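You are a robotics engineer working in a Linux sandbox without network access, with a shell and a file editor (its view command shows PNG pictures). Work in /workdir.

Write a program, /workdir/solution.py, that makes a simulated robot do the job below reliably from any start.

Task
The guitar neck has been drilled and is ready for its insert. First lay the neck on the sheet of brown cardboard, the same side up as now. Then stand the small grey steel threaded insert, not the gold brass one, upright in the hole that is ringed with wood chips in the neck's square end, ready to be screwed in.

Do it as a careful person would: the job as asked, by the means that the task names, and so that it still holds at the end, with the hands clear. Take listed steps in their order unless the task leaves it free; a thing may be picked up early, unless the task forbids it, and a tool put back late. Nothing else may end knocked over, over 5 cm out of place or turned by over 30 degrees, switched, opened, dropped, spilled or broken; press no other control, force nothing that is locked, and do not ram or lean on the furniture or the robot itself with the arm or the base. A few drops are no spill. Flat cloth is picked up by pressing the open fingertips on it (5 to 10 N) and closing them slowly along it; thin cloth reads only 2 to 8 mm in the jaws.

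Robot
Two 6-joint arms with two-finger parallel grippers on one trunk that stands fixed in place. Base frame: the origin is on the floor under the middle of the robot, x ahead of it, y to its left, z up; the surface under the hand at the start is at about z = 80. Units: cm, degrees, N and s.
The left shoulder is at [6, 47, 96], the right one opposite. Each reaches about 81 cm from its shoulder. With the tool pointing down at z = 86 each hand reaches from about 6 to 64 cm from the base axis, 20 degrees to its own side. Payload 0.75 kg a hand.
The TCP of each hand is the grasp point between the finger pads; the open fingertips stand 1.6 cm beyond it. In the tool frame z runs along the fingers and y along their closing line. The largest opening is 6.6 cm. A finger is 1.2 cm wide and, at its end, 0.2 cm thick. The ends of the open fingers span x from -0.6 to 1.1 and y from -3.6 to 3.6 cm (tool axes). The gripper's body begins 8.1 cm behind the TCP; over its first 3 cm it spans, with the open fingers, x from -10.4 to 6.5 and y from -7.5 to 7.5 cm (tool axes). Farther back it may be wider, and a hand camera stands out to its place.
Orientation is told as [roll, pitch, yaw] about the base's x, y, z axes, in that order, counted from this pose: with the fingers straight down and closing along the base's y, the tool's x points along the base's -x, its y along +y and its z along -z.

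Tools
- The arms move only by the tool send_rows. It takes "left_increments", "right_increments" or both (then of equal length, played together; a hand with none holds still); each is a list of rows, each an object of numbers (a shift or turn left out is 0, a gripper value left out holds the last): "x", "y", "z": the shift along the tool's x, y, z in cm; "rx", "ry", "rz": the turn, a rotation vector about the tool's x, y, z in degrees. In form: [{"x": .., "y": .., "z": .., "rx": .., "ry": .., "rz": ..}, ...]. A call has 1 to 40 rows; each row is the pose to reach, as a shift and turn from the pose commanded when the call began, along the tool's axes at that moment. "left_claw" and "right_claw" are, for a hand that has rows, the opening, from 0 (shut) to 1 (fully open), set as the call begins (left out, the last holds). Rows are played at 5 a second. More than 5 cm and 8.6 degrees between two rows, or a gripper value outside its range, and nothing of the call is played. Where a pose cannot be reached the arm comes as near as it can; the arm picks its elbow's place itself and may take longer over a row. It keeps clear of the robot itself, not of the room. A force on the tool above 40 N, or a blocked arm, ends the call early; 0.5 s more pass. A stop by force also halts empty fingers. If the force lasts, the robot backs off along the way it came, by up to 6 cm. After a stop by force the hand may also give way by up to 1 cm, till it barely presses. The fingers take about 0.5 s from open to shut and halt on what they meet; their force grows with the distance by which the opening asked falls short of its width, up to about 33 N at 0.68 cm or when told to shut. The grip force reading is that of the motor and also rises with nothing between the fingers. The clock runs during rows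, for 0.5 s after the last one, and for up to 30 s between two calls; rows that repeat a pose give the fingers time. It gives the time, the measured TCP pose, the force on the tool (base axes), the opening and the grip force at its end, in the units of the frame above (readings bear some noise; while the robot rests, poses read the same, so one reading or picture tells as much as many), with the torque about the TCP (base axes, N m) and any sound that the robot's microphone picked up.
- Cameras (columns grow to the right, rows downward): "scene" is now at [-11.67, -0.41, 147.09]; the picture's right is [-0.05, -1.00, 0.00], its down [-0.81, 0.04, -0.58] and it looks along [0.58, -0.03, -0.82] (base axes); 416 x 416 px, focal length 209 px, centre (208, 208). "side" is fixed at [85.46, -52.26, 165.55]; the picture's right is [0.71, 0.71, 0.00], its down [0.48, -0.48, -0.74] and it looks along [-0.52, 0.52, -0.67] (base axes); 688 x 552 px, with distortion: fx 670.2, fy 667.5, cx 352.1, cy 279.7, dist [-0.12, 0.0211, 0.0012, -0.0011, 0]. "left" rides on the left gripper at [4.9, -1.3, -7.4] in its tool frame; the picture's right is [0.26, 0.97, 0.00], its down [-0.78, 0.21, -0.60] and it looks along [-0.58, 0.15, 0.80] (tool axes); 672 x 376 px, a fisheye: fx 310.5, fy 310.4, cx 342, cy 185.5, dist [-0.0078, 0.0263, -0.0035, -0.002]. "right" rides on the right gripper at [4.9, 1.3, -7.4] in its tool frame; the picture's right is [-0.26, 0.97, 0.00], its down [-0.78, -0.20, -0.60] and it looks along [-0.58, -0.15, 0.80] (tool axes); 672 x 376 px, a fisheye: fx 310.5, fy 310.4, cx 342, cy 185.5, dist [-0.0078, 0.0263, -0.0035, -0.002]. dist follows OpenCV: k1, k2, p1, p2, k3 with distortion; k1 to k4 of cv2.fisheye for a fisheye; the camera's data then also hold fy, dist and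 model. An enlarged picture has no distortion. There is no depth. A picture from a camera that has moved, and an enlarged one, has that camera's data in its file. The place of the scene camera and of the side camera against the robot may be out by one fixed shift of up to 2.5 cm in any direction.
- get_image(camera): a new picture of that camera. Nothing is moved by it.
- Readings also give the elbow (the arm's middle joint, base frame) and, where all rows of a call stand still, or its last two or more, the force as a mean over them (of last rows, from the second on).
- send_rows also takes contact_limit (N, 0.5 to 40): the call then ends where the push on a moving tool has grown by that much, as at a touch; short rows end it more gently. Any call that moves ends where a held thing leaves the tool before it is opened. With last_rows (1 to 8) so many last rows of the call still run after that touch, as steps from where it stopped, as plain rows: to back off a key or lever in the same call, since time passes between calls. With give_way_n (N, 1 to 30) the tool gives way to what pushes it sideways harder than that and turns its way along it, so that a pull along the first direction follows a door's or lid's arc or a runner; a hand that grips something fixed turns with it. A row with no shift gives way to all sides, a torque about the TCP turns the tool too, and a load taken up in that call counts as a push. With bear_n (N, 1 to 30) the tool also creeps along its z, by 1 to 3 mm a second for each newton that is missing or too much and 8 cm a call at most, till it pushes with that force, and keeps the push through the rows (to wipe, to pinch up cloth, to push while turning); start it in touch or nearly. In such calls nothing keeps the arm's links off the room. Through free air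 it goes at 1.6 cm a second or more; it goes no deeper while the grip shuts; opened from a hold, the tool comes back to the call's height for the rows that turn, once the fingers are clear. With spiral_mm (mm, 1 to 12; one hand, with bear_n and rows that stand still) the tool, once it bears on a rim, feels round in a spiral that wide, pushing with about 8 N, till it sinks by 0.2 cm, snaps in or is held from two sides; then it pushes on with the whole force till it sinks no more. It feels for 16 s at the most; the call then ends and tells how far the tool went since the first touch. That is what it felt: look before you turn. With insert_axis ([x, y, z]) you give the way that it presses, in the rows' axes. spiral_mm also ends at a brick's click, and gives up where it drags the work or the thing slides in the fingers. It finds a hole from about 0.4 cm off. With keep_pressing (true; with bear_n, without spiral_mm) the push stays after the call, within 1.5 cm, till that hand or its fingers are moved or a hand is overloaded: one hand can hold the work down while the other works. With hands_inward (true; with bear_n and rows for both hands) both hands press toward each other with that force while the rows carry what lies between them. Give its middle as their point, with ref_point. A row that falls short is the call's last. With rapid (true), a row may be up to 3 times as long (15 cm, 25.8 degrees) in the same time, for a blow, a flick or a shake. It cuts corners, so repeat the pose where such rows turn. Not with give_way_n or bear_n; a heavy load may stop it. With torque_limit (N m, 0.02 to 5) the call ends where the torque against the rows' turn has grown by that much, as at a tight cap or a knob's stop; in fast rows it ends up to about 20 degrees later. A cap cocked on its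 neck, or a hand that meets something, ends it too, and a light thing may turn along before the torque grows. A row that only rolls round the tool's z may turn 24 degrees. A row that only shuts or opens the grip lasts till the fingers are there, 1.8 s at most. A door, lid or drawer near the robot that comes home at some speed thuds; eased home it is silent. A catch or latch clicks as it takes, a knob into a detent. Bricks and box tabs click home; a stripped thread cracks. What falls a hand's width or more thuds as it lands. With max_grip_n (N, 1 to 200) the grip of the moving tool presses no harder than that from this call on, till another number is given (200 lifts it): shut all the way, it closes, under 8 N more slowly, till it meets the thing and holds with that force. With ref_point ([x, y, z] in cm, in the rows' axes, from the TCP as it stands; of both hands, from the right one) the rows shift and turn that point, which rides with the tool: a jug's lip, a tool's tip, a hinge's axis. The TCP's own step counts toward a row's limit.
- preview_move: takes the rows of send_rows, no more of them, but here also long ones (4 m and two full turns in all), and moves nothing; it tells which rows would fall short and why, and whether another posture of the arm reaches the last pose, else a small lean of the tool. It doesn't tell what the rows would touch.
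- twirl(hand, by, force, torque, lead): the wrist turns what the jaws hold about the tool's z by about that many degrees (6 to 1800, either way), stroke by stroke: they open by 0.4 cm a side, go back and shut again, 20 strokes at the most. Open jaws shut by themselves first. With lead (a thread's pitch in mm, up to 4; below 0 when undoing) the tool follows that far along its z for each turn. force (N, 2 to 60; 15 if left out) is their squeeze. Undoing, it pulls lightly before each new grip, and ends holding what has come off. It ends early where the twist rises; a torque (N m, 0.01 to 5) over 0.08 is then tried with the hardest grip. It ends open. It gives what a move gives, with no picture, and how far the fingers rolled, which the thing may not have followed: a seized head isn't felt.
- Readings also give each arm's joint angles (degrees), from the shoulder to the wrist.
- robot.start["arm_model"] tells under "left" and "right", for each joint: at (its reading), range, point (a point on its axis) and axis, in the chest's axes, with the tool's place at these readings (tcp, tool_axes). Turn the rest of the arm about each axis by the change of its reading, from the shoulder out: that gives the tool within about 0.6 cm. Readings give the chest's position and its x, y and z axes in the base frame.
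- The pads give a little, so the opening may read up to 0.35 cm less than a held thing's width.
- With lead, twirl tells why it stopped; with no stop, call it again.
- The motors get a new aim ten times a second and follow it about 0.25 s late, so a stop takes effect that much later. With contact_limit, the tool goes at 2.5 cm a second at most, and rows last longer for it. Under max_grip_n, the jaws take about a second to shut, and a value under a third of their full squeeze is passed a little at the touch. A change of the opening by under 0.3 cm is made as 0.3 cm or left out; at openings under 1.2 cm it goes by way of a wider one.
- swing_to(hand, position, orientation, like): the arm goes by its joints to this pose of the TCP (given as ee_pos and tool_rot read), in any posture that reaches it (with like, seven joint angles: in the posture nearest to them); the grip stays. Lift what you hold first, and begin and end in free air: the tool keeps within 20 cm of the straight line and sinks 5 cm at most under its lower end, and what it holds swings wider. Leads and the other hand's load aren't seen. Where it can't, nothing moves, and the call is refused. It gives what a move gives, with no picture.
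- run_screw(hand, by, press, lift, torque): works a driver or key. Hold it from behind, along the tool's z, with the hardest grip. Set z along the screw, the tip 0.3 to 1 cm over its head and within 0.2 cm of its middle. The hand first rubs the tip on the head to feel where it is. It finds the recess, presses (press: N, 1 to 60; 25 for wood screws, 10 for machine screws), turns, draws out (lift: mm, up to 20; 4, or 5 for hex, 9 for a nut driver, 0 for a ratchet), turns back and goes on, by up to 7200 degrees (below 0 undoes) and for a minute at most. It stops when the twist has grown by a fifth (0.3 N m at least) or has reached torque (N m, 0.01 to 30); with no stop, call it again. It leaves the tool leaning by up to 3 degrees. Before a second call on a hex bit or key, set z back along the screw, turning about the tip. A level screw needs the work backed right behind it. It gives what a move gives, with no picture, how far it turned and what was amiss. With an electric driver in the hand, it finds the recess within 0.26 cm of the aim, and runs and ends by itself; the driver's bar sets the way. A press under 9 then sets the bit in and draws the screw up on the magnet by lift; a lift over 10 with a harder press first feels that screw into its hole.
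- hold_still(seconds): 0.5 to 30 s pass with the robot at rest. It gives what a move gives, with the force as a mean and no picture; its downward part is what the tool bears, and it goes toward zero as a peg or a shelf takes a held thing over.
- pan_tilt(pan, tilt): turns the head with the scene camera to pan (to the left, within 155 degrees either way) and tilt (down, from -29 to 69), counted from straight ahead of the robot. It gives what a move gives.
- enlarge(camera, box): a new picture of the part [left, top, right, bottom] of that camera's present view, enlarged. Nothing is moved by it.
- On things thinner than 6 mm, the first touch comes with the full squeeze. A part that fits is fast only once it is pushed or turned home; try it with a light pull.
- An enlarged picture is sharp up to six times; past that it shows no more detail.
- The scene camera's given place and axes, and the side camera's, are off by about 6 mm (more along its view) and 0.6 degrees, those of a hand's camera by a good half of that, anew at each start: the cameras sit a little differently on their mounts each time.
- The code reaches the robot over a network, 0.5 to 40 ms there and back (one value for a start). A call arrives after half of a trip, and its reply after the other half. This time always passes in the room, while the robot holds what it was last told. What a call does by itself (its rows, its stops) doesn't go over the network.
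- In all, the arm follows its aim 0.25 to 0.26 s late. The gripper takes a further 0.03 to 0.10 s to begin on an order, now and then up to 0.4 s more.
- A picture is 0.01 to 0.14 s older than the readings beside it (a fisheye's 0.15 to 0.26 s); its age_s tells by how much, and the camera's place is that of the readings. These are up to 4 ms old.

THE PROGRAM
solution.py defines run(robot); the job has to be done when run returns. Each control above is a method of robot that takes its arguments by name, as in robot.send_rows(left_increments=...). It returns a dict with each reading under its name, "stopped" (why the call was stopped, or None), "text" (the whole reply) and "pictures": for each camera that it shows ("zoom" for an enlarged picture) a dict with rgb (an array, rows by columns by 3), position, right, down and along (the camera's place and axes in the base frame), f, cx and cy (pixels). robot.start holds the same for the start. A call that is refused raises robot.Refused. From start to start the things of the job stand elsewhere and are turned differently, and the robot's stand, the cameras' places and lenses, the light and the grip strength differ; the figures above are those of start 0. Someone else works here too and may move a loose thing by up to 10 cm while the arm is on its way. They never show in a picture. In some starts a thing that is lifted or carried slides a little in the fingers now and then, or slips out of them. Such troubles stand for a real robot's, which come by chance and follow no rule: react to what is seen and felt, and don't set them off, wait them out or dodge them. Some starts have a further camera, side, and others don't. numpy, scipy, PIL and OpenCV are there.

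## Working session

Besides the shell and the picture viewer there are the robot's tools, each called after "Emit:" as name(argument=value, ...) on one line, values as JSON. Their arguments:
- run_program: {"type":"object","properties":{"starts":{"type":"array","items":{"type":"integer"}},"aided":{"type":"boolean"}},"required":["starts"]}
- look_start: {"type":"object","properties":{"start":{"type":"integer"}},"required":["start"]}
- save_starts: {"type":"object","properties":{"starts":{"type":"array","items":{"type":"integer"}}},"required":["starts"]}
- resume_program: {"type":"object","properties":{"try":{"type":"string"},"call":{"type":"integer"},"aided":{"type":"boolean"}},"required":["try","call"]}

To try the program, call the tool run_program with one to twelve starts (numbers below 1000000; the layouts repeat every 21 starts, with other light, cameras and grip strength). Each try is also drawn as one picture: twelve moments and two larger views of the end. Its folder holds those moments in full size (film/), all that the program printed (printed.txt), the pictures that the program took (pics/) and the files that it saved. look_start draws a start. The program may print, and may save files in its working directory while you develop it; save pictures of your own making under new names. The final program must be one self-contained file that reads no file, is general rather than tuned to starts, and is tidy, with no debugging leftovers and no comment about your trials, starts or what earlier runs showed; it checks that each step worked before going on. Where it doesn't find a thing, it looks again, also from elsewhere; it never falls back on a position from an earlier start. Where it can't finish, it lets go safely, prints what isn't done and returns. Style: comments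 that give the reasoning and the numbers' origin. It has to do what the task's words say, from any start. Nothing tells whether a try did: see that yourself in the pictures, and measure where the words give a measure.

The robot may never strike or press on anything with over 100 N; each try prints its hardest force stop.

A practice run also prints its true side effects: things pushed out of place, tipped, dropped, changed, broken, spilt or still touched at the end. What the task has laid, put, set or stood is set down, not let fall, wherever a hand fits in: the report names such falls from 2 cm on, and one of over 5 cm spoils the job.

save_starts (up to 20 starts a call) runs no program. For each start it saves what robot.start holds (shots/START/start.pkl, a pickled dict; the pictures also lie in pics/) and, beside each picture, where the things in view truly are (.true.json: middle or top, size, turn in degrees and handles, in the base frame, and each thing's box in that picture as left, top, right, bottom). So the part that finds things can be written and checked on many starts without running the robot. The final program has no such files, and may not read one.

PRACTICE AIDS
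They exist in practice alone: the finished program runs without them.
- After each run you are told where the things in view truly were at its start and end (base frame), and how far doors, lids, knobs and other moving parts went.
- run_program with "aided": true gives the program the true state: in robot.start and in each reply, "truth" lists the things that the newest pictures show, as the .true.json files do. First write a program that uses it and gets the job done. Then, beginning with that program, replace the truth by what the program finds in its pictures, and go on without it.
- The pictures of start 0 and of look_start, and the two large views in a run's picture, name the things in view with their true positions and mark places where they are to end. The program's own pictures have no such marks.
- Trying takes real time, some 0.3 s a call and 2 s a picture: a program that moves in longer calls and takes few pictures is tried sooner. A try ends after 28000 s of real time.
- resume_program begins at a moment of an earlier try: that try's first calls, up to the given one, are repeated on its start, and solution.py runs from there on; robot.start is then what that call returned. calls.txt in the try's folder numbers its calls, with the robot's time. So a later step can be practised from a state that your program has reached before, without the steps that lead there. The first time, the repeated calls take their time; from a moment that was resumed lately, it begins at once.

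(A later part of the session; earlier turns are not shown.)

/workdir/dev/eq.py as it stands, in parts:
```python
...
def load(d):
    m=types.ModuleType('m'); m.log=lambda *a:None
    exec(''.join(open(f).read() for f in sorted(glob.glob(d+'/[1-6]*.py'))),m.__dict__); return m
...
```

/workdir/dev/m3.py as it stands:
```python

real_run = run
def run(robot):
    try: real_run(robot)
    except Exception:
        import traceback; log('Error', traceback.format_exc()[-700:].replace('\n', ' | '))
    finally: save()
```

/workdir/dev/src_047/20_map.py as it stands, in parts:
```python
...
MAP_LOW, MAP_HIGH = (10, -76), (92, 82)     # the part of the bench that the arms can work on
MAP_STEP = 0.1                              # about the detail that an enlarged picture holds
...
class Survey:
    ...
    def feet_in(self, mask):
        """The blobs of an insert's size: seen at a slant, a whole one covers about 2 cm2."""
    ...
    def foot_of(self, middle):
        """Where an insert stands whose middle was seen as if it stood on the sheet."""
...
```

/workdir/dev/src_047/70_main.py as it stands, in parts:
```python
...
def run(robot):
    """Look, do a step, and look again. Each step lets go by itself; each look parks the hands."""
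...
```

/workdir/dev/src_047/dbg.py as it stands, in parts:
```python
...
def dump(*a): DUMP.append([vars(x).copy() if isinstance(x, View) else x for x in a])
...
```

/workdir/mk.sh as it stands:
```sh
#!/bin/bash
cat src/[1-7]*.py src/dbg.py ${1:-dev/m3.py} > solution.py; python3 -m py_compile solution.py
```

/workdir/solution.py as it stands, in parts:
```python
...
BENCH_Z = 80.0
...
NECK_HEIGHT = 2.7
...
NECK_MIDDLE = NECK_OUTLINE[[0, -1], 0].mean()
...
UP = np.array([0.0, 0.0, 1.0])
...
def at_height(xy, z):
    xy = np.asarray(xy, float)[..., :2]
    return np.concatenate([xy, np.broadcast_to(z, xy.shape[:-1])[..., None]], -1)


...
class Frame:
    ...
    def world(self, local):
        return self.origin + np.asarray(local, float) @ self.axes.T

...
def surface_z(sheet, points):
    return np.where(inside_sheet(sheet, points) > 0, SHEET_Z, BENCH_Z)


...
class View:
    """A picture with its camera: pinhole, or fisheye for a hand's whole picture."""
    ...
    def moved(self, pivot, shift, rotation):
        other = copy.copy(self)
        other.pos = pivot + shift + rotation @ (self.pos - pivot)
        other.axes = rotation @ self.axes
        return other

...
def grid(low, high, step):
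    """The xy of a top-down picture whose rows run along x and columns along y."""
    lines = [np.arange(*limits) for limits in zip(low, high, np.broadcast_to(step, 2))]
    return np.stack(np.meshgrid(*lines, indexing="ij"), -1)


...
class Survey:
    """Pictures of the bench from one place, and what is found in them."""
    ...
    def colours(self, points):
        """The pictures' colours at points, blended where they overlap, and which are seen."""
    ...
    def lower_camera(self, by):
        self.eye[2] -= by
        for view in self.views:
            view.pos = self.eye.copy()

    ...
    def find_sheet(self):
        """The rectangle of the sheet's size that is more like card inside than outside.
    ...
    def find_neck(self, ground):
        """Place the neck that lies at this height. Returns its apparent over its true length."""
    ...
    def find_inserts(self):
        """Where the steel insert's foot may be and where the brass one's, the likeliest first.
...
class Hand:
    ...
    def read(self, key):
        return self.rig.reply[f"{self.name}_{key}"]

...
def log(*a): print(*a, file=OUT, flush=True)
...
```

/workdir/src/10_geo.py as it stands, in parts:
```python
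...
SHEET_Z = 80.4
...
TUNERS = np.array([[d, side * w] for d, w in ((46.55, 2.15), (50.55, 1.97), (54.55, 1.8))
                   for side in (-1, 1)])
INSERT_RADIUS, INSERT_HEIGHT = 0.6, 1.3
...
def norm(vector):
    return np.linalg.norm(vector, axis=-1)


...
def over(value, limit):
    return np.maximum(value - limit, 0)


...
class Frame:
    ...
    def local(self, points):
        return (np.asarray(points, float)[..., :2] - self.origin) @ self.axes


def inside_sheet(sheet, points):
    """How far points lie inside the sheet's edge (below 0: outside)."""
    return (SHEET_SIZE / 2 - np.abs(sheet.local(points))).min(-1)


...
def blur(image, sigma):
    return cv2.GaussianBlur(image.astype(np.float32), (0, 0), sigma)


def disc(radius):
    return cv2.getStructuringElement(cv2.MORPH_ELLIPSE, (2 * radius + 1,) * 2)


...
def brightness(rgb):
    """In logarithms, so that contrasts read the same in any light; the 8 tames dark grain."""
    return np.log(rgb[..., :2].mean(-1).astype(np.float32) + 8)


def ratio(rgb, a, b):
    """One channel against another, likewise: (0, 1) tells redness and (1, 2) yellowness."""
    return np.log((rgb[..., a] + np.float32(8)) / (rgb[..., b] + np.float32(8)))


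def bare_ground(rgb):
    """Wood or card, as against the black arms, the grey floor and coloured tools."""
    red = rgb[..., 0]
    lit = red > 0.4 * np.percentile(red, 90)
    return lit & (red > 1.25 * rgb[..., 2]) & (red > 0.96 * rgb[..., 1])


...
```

View /workdir/runs/050_start257/film.png

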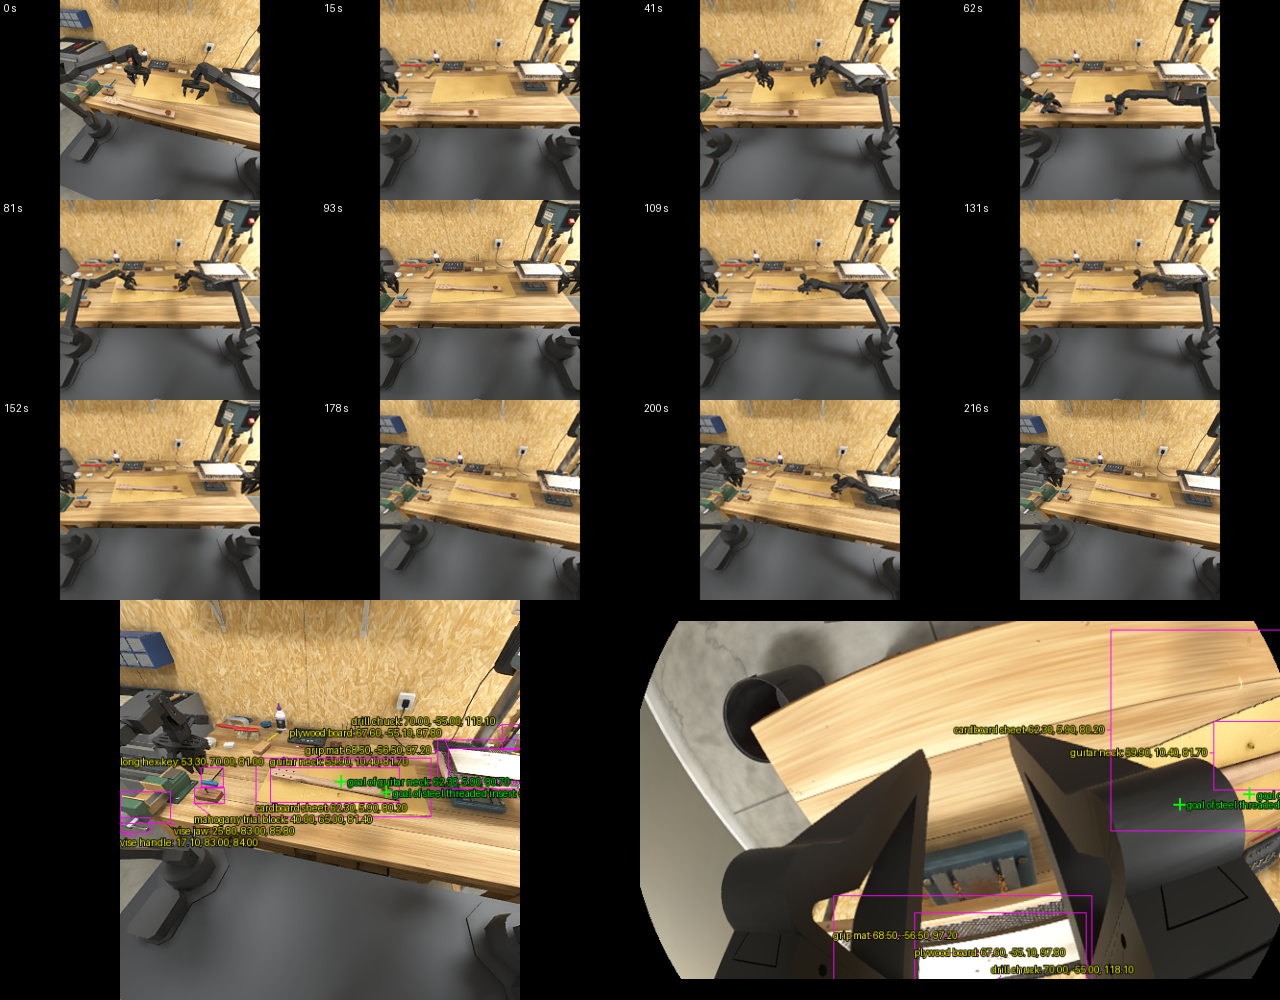

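```bash
cd /workdir; grep -v '^  ' runs/050_start257/log.txt | grep -A3 -E 'survey|TROUBLE' | cut -c1-170; cat src/20_map.py
```

```text
survey neck [30.73  6.67] 88.72795728599378 sheet [61.7   6.64] 95.5 steel [53.64 -3.25 80.4 ] [52.79  6.72 80.4 ] 1.0061159808155598
grip [('left', 6.6, 0.1, array([ 26.76,  48.02, 107.78]))]
left seat [0.44 0.23 0.12] 0.64
left locate 0.6 [-0.3  -0.65 -2.44] [-0.11  0.51  0.08]
--
survey neck [ 58.29 -15.08] 87.5568110529876 sheet [61.7   6.64] 95.5 steel [53.74 -3.24 80.4 ] [52.86  6.71 80.4 ] 1.0037161199906828
direct 1.280062582222154 30.000000000000004
grip [('right', 3.0, 0.1, array([ 26.53, -47.21, 108.43]))]
socket [0.24 0.43 0.33] [1.11 1.03] 0.73 0
--
survey neck [ 58.16 -15.14] 87.39295323441513 sheet [61.7   6.64] 95.5 steel [58.33 33.13 83.1 ] [52.87  6.71 80.4 ] 0.9825203309247674
direct 572.9708226021376 29.999999999999993
staged 6.187199769064919 left 12.000000000000018 [40.2   3.64 80.  ]
grip [('left', 3.0, 0.1, array([ 26.51,  48.94, 107.97]))]
--
TROUBLE in hand 3.0
TROUBLE the steel insert is not where it was expected
survey neck [ 58.24 -15.2 ] 87.48307395487561 sheet [61.7   6.64] 95.5 steel [ 58.17 -15.2   83.1 ] [52.86  6.67 80.4 ] 0.9605730979355409
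direct 0.24 21.999999999999996
grip [('right', 3.0, 0.1, array([ 26.41, -47.27, 108.48]))]
socket [0.34 0.3  0.09] [0.96 0.99] 0.7 0
--
survey neck [ 58.15 -15.19] 87.35035224855882 sheet [61.7   6.64] 95.5 steel [ 58.13 -15.2   83.1 ] [52.87  6.67 80.4 ] 0.9807178408930313
DONE


# ---------------------------------------------------------------- the head camera's map

MAP_LOW, MAP_HIGH = (10, -76), (92, 82)     # the part of the bench that the arms can work on
MAP_STEP = 0.1                              # about the detail that an enlarged picture holds


class NeckMarks:
    """What marks the neck out on the map: a pale bar from the hole to six dark tuner holes."""

    def __init__(self, survey, top):
        self.xy = grid(MAP_LOW, MAP_HIGH, MAP_STEP)
        rgb, seen = survey.colours(at_height(self.xy, top))
        rgb[~seen] = np.median(rgb[seen], 0)
        light = brightness(rgb)
        self.red, self.yellow = ratio(rgb, 0, 1), blur(ratio(rgb, 1, 2), 4)
        self.dots = blur(light, 7) - blur(light, 2.5)           # tuned to holes 1 cm wide
        self.chips = blur(self.red, 12) - blur(self.red, 40)    # tuned to a patch 5 cm wide
        self.tuners = self.dots * (self.chips < 0.04)
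        # The size may be 6 % out: the camera's height by 3 cm, the spot among the chips by 2.
        self.yaws, scales = np.arange(0, 360, 0.2), np.arange(0.94, 1.06, 0.004)
        turned = np.array([Frame((0, 0), yaw).world(TUNERS) for yaw in self.yaws])
        self.patterns = turned[:, None] * scales[:, None, None]

    def value(self, image, points):
        index = np.round((points - self.xy[0, 0]) / MAP_STEP).astype(int)
        index = np.clip(index, 0, np.array(image.shape[:2]) - 1)
        return image[index[..., 0], index[..., 1]]

    def ringed_holes(self):
        """In each patch of chips, the spot that is dark but not red like shaded chips."""
        hollow, nearby = self.dots - blur(self.red, 3), grid((-1.2, -1.2), (1.21, 1.21), MAP_STEP)
        return [self.xy[patch] + nearby[peak(self.value(hollow, self.xy[patch] + nearby))]
                for patch in peaks(self.chips, 51, 0.04)[:12]]

    def bare_holes(self):
        """Any dark spot in wood, in case the chips have fallen off."""
        in_wood = self.dots * (blur(self.red, 15) > 0.05)
        return [self.xy[spot] for spot in peaks(in_wood, 15, 0.2)[:100]]

    def pale_wood(self, neck):
        """The shaft is 0.1 to 0.3 less yellow than the bench or card beside it, but not grey."""
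        lines = neck.world(grid((6, -6), (40, 6.1), (2, 6)))
        shaft, beside = lines[:, 1], lines[:, ::2]
        paler = self.value(self.yellow, beside).max(1) - self.value(self.yellow, shaft)
        return min(np.median(paler), np.median(self.value(self.red, shaft))) > 0.05

    def fit(self, hole):
        """The best tuner holes to go with a hole. The fourth best of six counts: two may hide."""
        ratings = np.sort(self.value(self.tuners, hole + self.patterns), -1)[..., 2]
        best = peak(ratings)
        rating = ratings[best] * self.pale_wood(Frame(hole, self.yaws[best[0]]))
        return rating, hole, hole + self.patterns[best]

    def dark_middle(self, point):
        """The centre of darkness of the hole near a point."""
        for reach in (0.7, 0.6, 0.6):
            near = point + grid((-1, -1), (1.01, 1.01), MAP_STEP)
            darkness = np.maximum(self.value(self.dots, near) - 0.1, 1e-6)
            weight = darkness * (norm(near - point) < reach)
            point = (self.value(self.xy, near) * weight[..., None]).sum((0, 1)) / weight.sum()
        return point

    def holes(self):
        """The hole and the tuner holes that show: on the map, and in the neck's own frame."""
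        for candidates in (self.ringed_holes, self.bare_holes):
            fits = [self.fit(hole) for hole in candidates()]
            rating, hole, six = max(fits, key=lambda fit: fit[0], default=(0, None, None))
            if rating > 0.55:               # tuner holes rate about 0.9, wood grain 0.3
                shown = self.value(self.dots, six) > 0.6 * rating
                found = np.array([self.dark_middle(point) for point in [hole, *six[shown]]])
                return found, np.vstack([[0, 0], TUNERS[shown]])
        raise Trouble("the neck is not to be seen")


class Survey:
    """Pictures of the bench from one place, and what is found in them."""

    def __init__(self, views):
        self.views, self.eye = views, views[0].pos.copy()
        self.sheet = self.neck = self.steel = self.brass = None

    def colours(self, points):
        """The pictures' colours at points, blended where they overlap, and which are seen."""
        total, weights = 0, 0
        for view in self.views:
            colours, inset = view.sample(points)
            weight = np.clip(inset / 20, 0, 1).astype(np.float32)
            total, weights = total + colours * weight[..., None], weights + weight
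        return total / np.maximum(weights, 1e-6)[..., None], weights > 0

    def lower_camera(self, by):
        self.eye[2] -= by
        for view in self.views:
            view.pos = self.eye.copy()

    def relevel(self, xy, z, new_z):
        eye = self.eye
        return eye[:2] + (xy - eye[:2]) * (eye[2] - new_z) / (eye[2] - z)

    def neck_on_sheet(self):
        return inside_sheet(self.sheet, self.neck.world(NECK_RIM)).min() > 0

    def find_sheet(self):
        """The rectangle of the sheet's size that is more like card inside than outside.

        Card is about 0.15 yellower than the bench, and its flutes run across the bench's grain.
        """
        rgb, seen = self.colours(at_height(grid(MAP_LOW, MAP_HIGH, MAP_STEP), SHEET_Z))
        slope_x, slope_y = (blur(np.abs(g), 3) for g in np.gradient(blur(brightness(rgb), 1.2)))
        card = blur(ratio(rgb, 1, 2), 2) + 0.1 * (slope_y - slope_x) / (slope_y + slope_x + 1e-5)
        brown = seen & (blur(ratio(rgb, 0, 2), 2) > 0.3)
        layers, step = np.dstack([card, brown])[::2, ::2].astype(np.float32), 2 * MAP_STEP
        size = layers.shape[1::-1]
        half_x, half_y = np.round(SHEET_SIZE[::-1] / 2 / step).astype(int)
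        best = 0.45                         # 1 would be a full step along all four sides
        for yaw in np.arange(-25, 25.1, 0.5):       # it lies lengthwise on the narrow bench
            warp = cv2.getRotationMatrix2D((size[0] / 2, size[1] / 2), yaw, 1)
            image, valid = cv2.split(cv2.warpAffine(layers, warp, size))
            score = 0
            for axis, half, box in ((0, half_x, (2 * half_y, 5)), (1, half_y, (5, 2 * half_x))):
                rise = np.roll(image, -4, axis) - np.roll(image, 4, axis)
                rise *= np.minimum(np.roll(valid, -4, axis), np.roll(valid, 4, axis)) > 0.99
                edge = cv2.blur(np.clip(rise / 0.15, -1, 1), box, borderType=cv2.BORDER_CONSTANT)
                score = score + (np.roll(edge, half, axis) - np.roll(edge, -half, axis)) / 4
            row, col = peak(score)
            if score[row, col] > best:
                pixel = cv2.invertAffineTransform(warp) @ [col, row, 1]
                best, self.sheet = score[row, col], Frame(MAP_LOW + step * pixel[::-1], 90 - yaw)
        if self.sheet is None:
            raise Trouble("the cardboard sheet is not to be seen")

    def find_neck(self, ground):
        """Place the neck that lies at this height. Returns its apparent over its true length."""
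        found, own = NeckMarks(self, ground + NECK_HEIGHT).holes()
        gain = np.polyfit(own @ [1, 1j], found @ [1, 1j], 1)[0]     # scale and turn in one
        # Chips or the insert may hide the hole, so the neck is placed by its tuner holes, and
        # turned about them till the edge of its dark fingerboard fits.
        necks = [Frame(found[1:].mean(0) - Frame((0, 0), yaw).world(own[1:].mean(0)), yaw)
                 for yaw in np.angle(gain, deg=True) + np.arange(-3, 3, 0.04)]
        along = np.arange(-4.5, 20, 0.2)
        near_side = np.sign(necks[0].local(self.eye)[1]) * half_width(along)
        edges = np.array([neck.world(np.c_[along, near_side]) for neck in necks])
        dark, pale = (brightness(self.colours(at_height(edges, ground + FINGERBOARD + z))[0])
                      for z in (-0.15, 0.15))
        self.neck = necks[np.argmax((pale - dark).mean(1))]
        return abs(gain)

    def find_inserts(self):
        """Where the steel insert's foot may be and where the brass one's, the likeliest first.

        Colours count against the card's, which takes out the light's cast.
        """
        xy = grid(MAP_LOW, MAP_HIGH, MAP_STEP)
        rgb, seen = self.colours(at_height(xy, SHEET_Z + INSERT_HEIGHT / 2))
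        card = seen & (inside_sheet(self.sheet, xy) > 1) & bare_ground(rgb)
        if not card.any():
            return [], []
        layers = (blur(brightness(rgb), 1.5), blur(ratio(rgb, 0, 1), 1.5),
                  blur(ratio(rgb, 1, 2), 1.5))
        light, red, yellow = (layer - np.median(layer[card]) for layer in layers)
        # Black fingers and tools are grey too, at their edges most of all.
        black = cv2.morphologyEx((light < -1.5).astype(np.uint8), cv2.MORPH_OPEN, disc(10))
        usable = seen & (light > -1.5) & (cv2.dilate(black, disc(8)) == 0)
        # Steel is 0.15 less red and 0.45 less yellow than card; the pale neck is only the latter.
        steel = np.minimum(-red / 0.15, -yellow / 0.45)
        # Brass is 0.3 more yellow than card; so are chips, but they are far redder as well.
        brass = np.minimum(yellow / 0.3, (0.2 - red) / 0.15)
        return self.feet_in(usable & (steel > 0.55)), self.feet_in(usable & (brass > 0.55))

    def feet_in(self, mask):
        """The blobs of an insert's size: seen at a slant, a whole one covers about 2 cm2."""
        *_, boxes, middles = cv2.connectedComponentsWithStats(mask.astype(np.uint8))
        spots = []
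        for box, middle in zip(boxes[1:], middles[1:]):
            area, length = box[4] * MAP_STEP ** 2, box[2:4].max() * MAP_STEP
            foot = self.foot_of(MAP_LOW + MAP_STEP * middle[::-1])
            # On the sheet the neck may hide most of it. Off the sheet lies other metal, so a
            # blob there must be whole, and no farther out than someone may have moved it.
            astray = over(0, inside_sheet(self.sheet, foot))
            sized = (1.1 if astray else 0.3) < area < 3.5 and length < 3
            tuner_hole = norm(self.neck.local(foot) - TUNERS).min() < 1.2
            if sized and astray < 12 and not tuner_hole:
                spots.append((min(area, 1.5) - 0.3 * astray, *foot))
        return [np.array(spot[1:]) for spot in sorted(spots, reverse=True)]

    def foot_of(self, middle):
        """Where an insert stands whose middle was seen as if it stood on the sheet."""
        level = SHEET_Z + INSERT_HEIGHT / 2
        raised = self.relevel(middle, level, level + NECK_HEIGHT)
        if outside_neck(self.neck, raised) < -INSERT_RADIUS:
            return at_height(raised, NECK_TOP)
        ground = surface_z(self.sheet, middle)
        return at_height(self.relevel(middle, level, ground + INSERT_HEIGHT / 2), ground)
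```

```bash
cd /workdir; cat > dev/hv.py <<'E'
import sys,pickle,numpy as np,cv2
src=open('solution.py').read().split('import pickle')[0]
src+="\ndef log(*a): pass\n"
exec(src)
def surveys(run):
    L=pickle.load(open(run+'/log.pkl','rb')); out=[];cur=None
    for e in L:
        if e['tag']=='scene': cur=[]; out.append(cur)
        elif e['tag']=='scene_zoom': cur.append(e['pic'])
    return out
def mapped(run):
    drop=None
    for pics in surveys(run):
        s=Survey([View(p).moved(0,-(drop or 0)*UP,np.eye(3)) for p in pics])
        try:
            scale=s.find_neck(BENCH_Z)
            if drop is None:
                drop=(s.eye[2]-BENCH_Z-NECK_HEIGHT)*(1-1/scale); s.lower_camera(drop)
            s.find_sheet(); s.find_neck(surface_z(s.sheet,s.neck.world([NECK_MIDDLE,0])))
        except Trouble as t:
            print(t); continue
        yield s
if __name__=='__main__':
    np.set_printoptions(precision=1,suppress=True)
    ims=[]
    for s in mapped(sys.argv[1]):
        print(s.find_inserts())
        xy=grid((45,-28),(72,48),0.06)
        ims.append(s.colours(at_height(xy,83.1))[0][::-1,::-1])
    cv2.imwrite('v/m.png',np.vstack(ims[1:4])[...,::-1])
E
python3 dev/hv.py runs/050_start257
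```

```text
([array([53.6, -3.2, 80.4])], [array([52.8,  6.7, 80.4])])
([array([53.7, -3.2, 80.4]), array([58.3, 36.8, 83.1]), array([61.1, 35.7, 83.1]), array([60. , 42.9, 80.4])], [array([52.9,  6.7, 80.4])])
([array([58.3, 33.1, 83.1]), array([ 58.1, -15.1,  83.1]), array([59.1, 41.7, 83.1])], [array([52.9,  6.7, 80.4])])
([array([ 58.2, -15.2,  83.1]), array([58.4, 33. , 83.1]), array([61. , 40.7, 83.1]), array([60.9, 29.5, 80.4])], [array([52.9,  6.7, 80.4])])
([array([ 58.1, -15.2,  83.1]), array([58.3, 33.1, 83.1]), array([60.9, 29.1, 80.4])], [array([52.9,  6.7, 80.4])])[ WARN:0@33.122] global loadsave.cpp:1063 imwrite_ Unsupported depth image for selected encoder is fallbacked to CV_8U.
```

View /workdir/v/m.png

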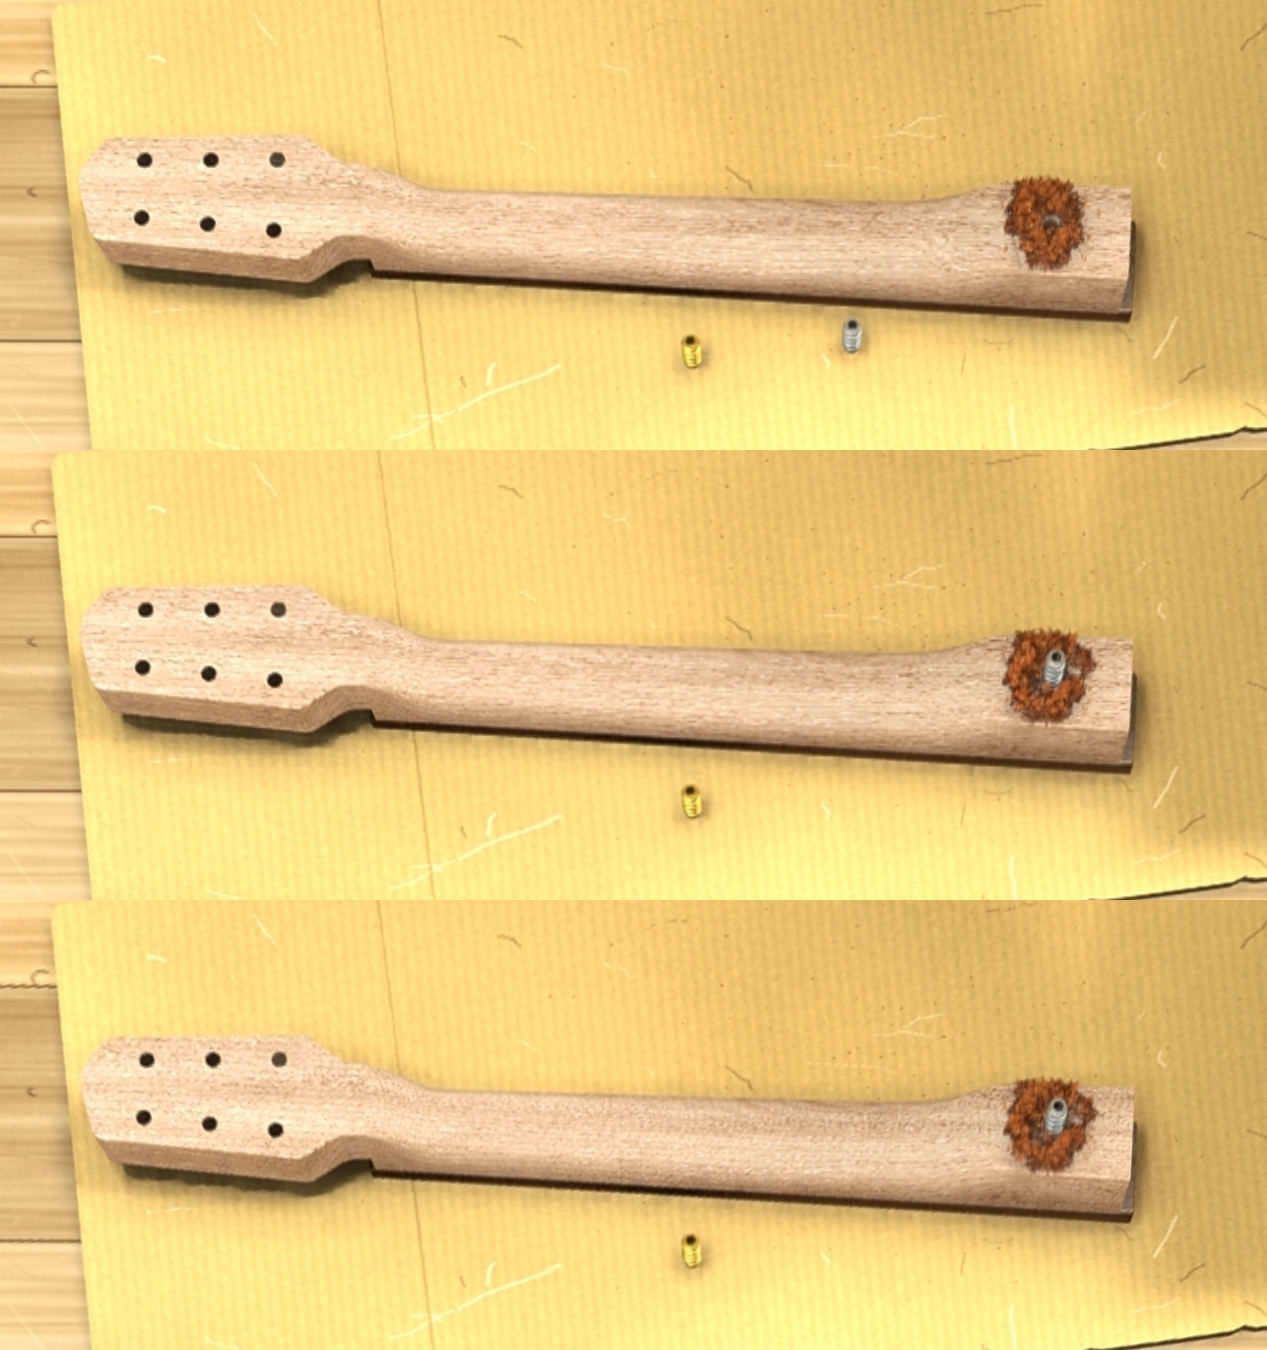

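```bash
cd /workdir; cat > dev/blobs.py <<'E'
import sys,glob,pickle,os
sys.path.insert(0,'dev')
from hv import *
from multiprocessing import Pool
def job(run):
    out=[]
    for k,s in enumerate(mapped(run)):
        s=copy.copy(s)
        xy = grid(MAP_LOW, MAP_HIGH, MAP_STEP)
        rgb, seen = s.colours(at_height(xy, SHEET_Z + INSERT_HEIGHT / 2))
        card = seen & (inside_sheet(s.sheet, xy) > 1) & bare_ground(rgb)
        layers = (blur(brightness(rgb), 1.5), blur(ratio(rgb, 0, 1), 1.5), blur(ratio(rgb, 1, 2), 1.5))
        light, red, yellow = (layer - np.median(layer[card]) for layer in layers)
        black = cv2.morphologyEx((light < -1.5).astype(np.uint8), cv2.MORPH_OPEN, disc(10))
        usable = seen & (light > -1.5) & (cv2.dilate(black, disc(8)) == 0)
        for name,m in (('steel',np.minimum(-red / 0.15, -yellow / 0.45)),('brass',np.minimum(yellow / 0.3, (0.2 - red) / 0.15))):
            n,lab,boxes,mids=cv2.connectedComponentsWithStats((usable&(m>0.55)).astype(np.uint8))
            for i in range(1,n):
                area,length=boxes[i,4]*MAP_STEP**2,boxes[i,2:4].max()*MAP_STEP
                if not(0.3<area<3.5 and length<3): continue
                foot=s.foot_of(MAP_LOW+MAP_STEP*mids[i,::-1]); astray=over(0,inside_sheet(s.sheet,foot))
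                if astray>=12 or (astray and area<1.1) or norm(s.neck.local(foot)-TUNERS).min()<1.2: continue
                c,r=np.round(mids[i]).astype(int); b=lab==i
                out.append(dict(run=run[5:],k=k,name=name,foot=foot,local=s.neck.local(foot),astray=astray,area=area,mean=m[b].mean(),p90=np.percentile(m[b],90),light=light[b].mean(),lmin=light[r-10:r+11,c-10:c+11].min(),crop=rgb[r-25:r+25,c-25:c+25].astype(np.uint8)))
    return out
if __name__=='__main__':
    runs=[r for r in sorted(glob.glob('runs/*_start*')) if int(r[5:8])>=46 and os.path.exists(r+'/log.pkl')]
    with Pool(2) as p: R=sum(p.map(job,runs,1),[])
    pickle.dump(R,open('dev/blobs.pkl','wb'))
E
OMP_NUM_THREADS=1 timeout 570 python3 dev/blobs.py; ls -la dev/blobs.pkl
```

```text
ls: cannot access 'dev/blobs.pkl': No such file or directory
```

```bash
cd /workdir; (OMP_NUM_THREADS=1 nohup python3 dev/blobs.py > dev/blobs.out 2>&1; echo finished) 
```

```text
Still running in the background as job /tmp/bash_jobs.1000/ad13ae355529 (pid 9398).
```

```bash
cd /workdir; cat dev/blobs.out | sort | uniq -c; python3 - <<'E'
import pickle,numpy as np,collections
np.set_printoptions(precision=1,suppress=True)
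R=pickle.load(open('dev/blobs.pkl','rb'))
for name in ('steel','brass'):
    G=collections.defaultdict(list)
    for r in R:
        if r['name']==name: G[r['run'],r['k']].append(r)
    best=[];rest=[]
    for g in G.values():
        g.sort(key=lambda r:-(r['p90']-0.55)*r['area']); best.append(g[0]); rest+=g[1:]
    print(name,len(best),len(rest))
    for tag,L in (('best',best),('rest',rest)):
        if L:
            for k in ('area','mean','p90','light','lmin'): print(' ',tag,k,np.round(np.percentile([r[k] for r in L],[0,2,10,50,90,98,100]),2))
    for r in sorted(best,key=lambda r:r['p90'])[:6]+sorted(rest,key=lambda r:-r['p90'])[:10]:
        print('  ',any(r is b for b in best),r['run'],r['k'],r['foot'],r['local'],[round(float(r[k]),2) for k in ('astray','area','mean','p90','light','lmin')])
E
```

```text
      1 the neck is not to be seen
steel 210 10
  best area [0.9 0.9 1.  1.5 1.6 1.8 2.1]
  best mean [0.8 0.8 0.8 0.8 0.9 0.9 0.9]
  best p90 [0.9 0.9 0.9 1.  1.  1.  1. ]
  best light [-0.9 -0.9 -0.9 -0.4 -0.3 -0.2 -0.2]
  best lmin [-1.5 -1.4 -1.4 -1.2 -1.1 -1.  -1. ]
  rest area [0.3 0.3 0.3 0.8 1.4 1.4 1.4]
  rest mean [0.6 0.6 0.6 0.6 0.6 0.6 0.6]
  rest p90 [0.6 0.6 0.6 0.7 0.7 0.7 0.7]
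  rest light [0.  0.  0.1 0.1 0.1 0.1 0.1]
  rest lmin [-1.5 -1.3 -0.5 -0.1 -0.   0.   0. ]
   True 046_start220 3 [67.4  8.9 80.4] [16.4 17.4] [0.0, 1.53, 0.76, 0.88, -0.52, -1.3]
   True 050_start249 1 [68.8 15.  80.4] [ 20.3 -38.3] [0.0, 1.25, 0.79, 0.91, -0.45, -1.23]
   True 050_start249 4 [68.6 15.  80.4] [ 32.  -17.5] [0.0, 1.18, 0.78, 0.91, -0.38, -1.18]
   True 047_start225 1 [60.6 16.2 80.4] [15.5 18.5] [0.0, 1.38, 0.78, 0.91, -0.42, -1.2]
   True 049_start245 2 [62.2 15.7 80.4] [14.  17.7] [0.0, 1.52, 0.77, 0.92, -0.42, -1.16]
   True 049_start246 2 [69.9 20.  80.4] [11.5 24. ] [0.0, 1.45, 0.79, 0.92, -0.45, -1.25]
   False 050_start257 1 [61.1 35.7 83.1] [50.8 -0.7] [0.0, 0.34, 0.63, 0.74, 0.04, -1.52]
   False 050_start257 3 [58.4 33.  83.1] [48.2  2. ] [0.0, 1.35, 0.64, 0.72, 0.07, -0.01]
   False 050_start257 2 [58.3 33.1 83.1] [48.2  2. ] [0.0, 1.41, 0.63, 0.71, 0.07, -0.01]
   False 050_start257 3 [60.9 29.5 80.4] [44.8 -0.7] [0.0, 0.46, 0.61, 0.67, 0.07, -0.15]
   False 050_start257 4 [60.9 29.1 80.4] [44.3 -0.7] [0.0, 0.82, 0.61, 0.66, 0.07, -0.23]
   False 050_start257 1 [60.  42.9 80.4] [58.   0.8] [0.0, 0.3, 0.61, 0.66, 0.05, -0.36]
   False 050_start257 4 [58.3 33.1 83.1] [48.2  2.1] [0.0, 1.17, 0.61, 0.65, 0.07, 0.01]
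   False 050_start257 2 [59.1 41.7 83.1] [56.9  1.6] [0.0, 0.36, 0.6, 0.65, 0.07, -0.09]
   False 050_start257 1 [58.3 36.8 83.1] [51.9  2.2] [0.0, 0.71, 0.6, 0.63, 0.07, -0.01]
   False 050_start257 3 [61.  40.7 83.1] [55.9 -0.3] [0.0, 0.84, 0.6, 0.63, 0.07, -0.01]
brass 210 50
  best area [1.5 1.6 1.8 2.  2.3 2.4 2.5]
  best mean [0.8 0.8 0.8 0.9 0.9 0.9 0.9]
  best p90 [1.  1.  1.1 1.1 1.2 1.2 1.3]
  best light [-0.4 -0.3 -0.3 -0.2 -0.1 -0.1 -0.1]
  best lmin [-1.3 -1.2 -1.2 -1.1 -0.9 -0.8 -0.8]
  rest area [0.3 0.3 0.3 0.4 0.5 0.5 0.6]
  rest mean [0.6 0.6 0.6 0.6 0.7 0.7 0.7]
  rest p90 [0.6 0.6 0.7 0.7 0.8 0.8 0.8]
  rest light [-0.8 -0.8 -0.7 -0.7 -0.6 -0.6 -0.6]
  rest lmin [-0.9 -0.9 -0.8 -0.8 -0.7 -0.7 -0.6]
   True 050_start257 3 [52.9  6.7 80.4] [21.6  6.3] [0.0, 1.76, 0.8, 0.99, -0.15, -1.02]
   True 050_start249 6 [68.4  5.1 80.4] [ 22.2 -18.4] [0.0, 2.23, 0.81, 1.0, -0.28, -1.09]
   True 050_start257 4 [52.9  6.7 80.4] [21.6  6.3] [0.0, 1.77, 0.8, 1.0, -0.15, -1.0]
   True 050_start257 0 [52.8  6.7 80.4] [  0.5 -22.1] [0.0, 1.66, 0.79, 1.0, -0.17, -0.99]
   True 049_start244 2 [50.  -0.1 80.4] [ 3.3 16. ] [0.0, 1.83, 0.82, 1.01, -0.2, -1.08]
   True 047_start222 0 [45.7 11.2 80.4] [-1.7 14.6] [0.0, 1.79, 0.81, 1.02, -0.2, -1.07]
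   False 047_start223 5 [42.1 23.3 80. ] [ -1.2 -15.4] [0.0, 0.44, 0.71, 0.84, -0.59, -0.73]
   False 047_start225 0 [33.8 42.3 80. ] [-36.9   3.8] [0.0, 0.44, 0.66, 0.83, -0.66, -0.78]
   False 047_start213 2 [ 37.2 -28.1  80.4] [ 56.5 -13.7] [0.0, 0.45, 0.67, 0.83, -0.64, -0.81]
   False 049_start225 1 [ 35.  -24.8  80. ] [56.4 -7.5] [0.0, 0.5, 0.65, 0.82, -0.57, -0.67]
   False 049_start225 2 [ 35.  -24.7  80. ] [56.3 -7.6] [0.0, 0.49, 0.65, 0.82, -0.56, -0.66]
   False 047_start216 3 [ 46.3 -23.4  80. ] [ 56.2 -11. ] [0.0, 0.34, 0.7, 0.81, -0.72, -0.84]
   False 049_start225 0 [ 35. -27.  80.] [32.2  9.9] [0.0, 0.34, 0.66, 0.8, -0.61, -0.72]
   False 047_start219 7 [ 37.9 -29.4  80. ] [61.1 -7.6] [0.0, 0.38, 0.69, 0.79, -0.7, -0.8]
   False 049_start223 2 [42.2 23.3 80. ] [ -1.4 -15.4] [0.0, 0.38, 0.68, 0.78, -0.64, -0.73]
   False 046_start228 0 [43.7  7.4 80.4] [ 10.3 -12.3] [0.0, 0.3, 0.66, 0.77, -0.75, -0.88]
```

```bash
cd /workdir; python3 - <<'E'
p='src/20_map.py'; s=open(p).read()
def rep(a,b):
    global s
    assert s.count(a)==1,a
    s=s.replace(a,b)
rep("""        return self.feet_in(usable & (steel > 0.55)), self.feet_in(usable & (brass > 0.55))
""","""        return [self.feet_in(usable & (metal > 0.55), light) for metal in (steel, brass)]
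""")
rep("""    def feet_in(self, mask):
        \"\"\"The blobs of an insert's size: seen at a slant, a whole one covers about 2 cm2.\"\"\"
        *_, boxes, middles = cv2.connectedComponentsWithStats(mask.astype(np.uint8))
        spots = []
        for box, middle in zip(boxes[1:], middles[1:]):
""","""    def feet_in(self, mask, light):
        \"\"\"The blobs of an insert's size: seen at a slant, a whole one covers about 2 cm2.\"\"\"
        _, labels, boxes, middles = cv2.connectedComponentsWithStats(mask.astype(np.uint8))
        # An insert is darker than card. Over-exposed wood turns grey as well, but is lighter.
        dull = np.bincount(labels.ravel(), (light * mask).ravel()) < 0
        spots = []
        for box, middle in zip(boxes[dull], middles[dull]):
""")
open(p,'w').write(s)
E
./mk.sh; python3 dev/hv.py runs/050_start257 2>/dev/null
```

```text
[[array([53.6, -3.2, 80.4])], [array([52.8,  6.7, 80.4])]]
[[array([53.7, -3.2, 80.4])], [array([52.9,  6.7, 80.4])]]
[[array([ 58.1, -15.1,  83.1])], [array([52.9,  6.7, 80.4])]]
[[array([ 58.2, -15.2,  83.1])], [array([52.9,  6.7, 80.4])]]
[[array([ 58.1, -15.2,  83.1])], [array([52.9,  6.7, 80.4])]]
```

```bash
cd /workdir; cat > dev/slide.py <<'E'
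import glob,re,sys,numpy as np
for r in sorted(glob.glob('runs/*_start*')):
    if int(r[5:8])<int(sys.argv[1]): continue
    try: L=open(r+'/log.txt').readlines()
    except: continue
    slips=sum('STOP' in l and 'left the tool' in l for l in L); last=None; J=[]
    for l in L:
        if l.startswith('grip'): last=None
        if l.startswith('held'):
            v=np.array(l[l.index('[')+1:l.index(']')].split(),float); t=float(l.split()[-1])
            if last is not None and (np.linalg.norm(v-last[0])>0.17 or abs(t-last[1])>4): J.append((np.round(v-last[0],2).tolist(),round(t,1)))
            last=v,t
    if J or slips: print(r[5:],slips,J)
E
python3 dev/slide.py 48
```

```text
049_start224 0 [([-0.1, 0.03, 0.09], 5.2), ([0.02, -0.03, -0.01], 0.1)]
049_start244 5 []
049_start245 1 []
050_start249 3 []
050_start250 1 [([0.26, 0.02, 0.3], 1.6)]
050_start251 1 []
050_start254 3 []
050_start258 2 [([0.09, -0.04, 0.19], 1.1)]
```

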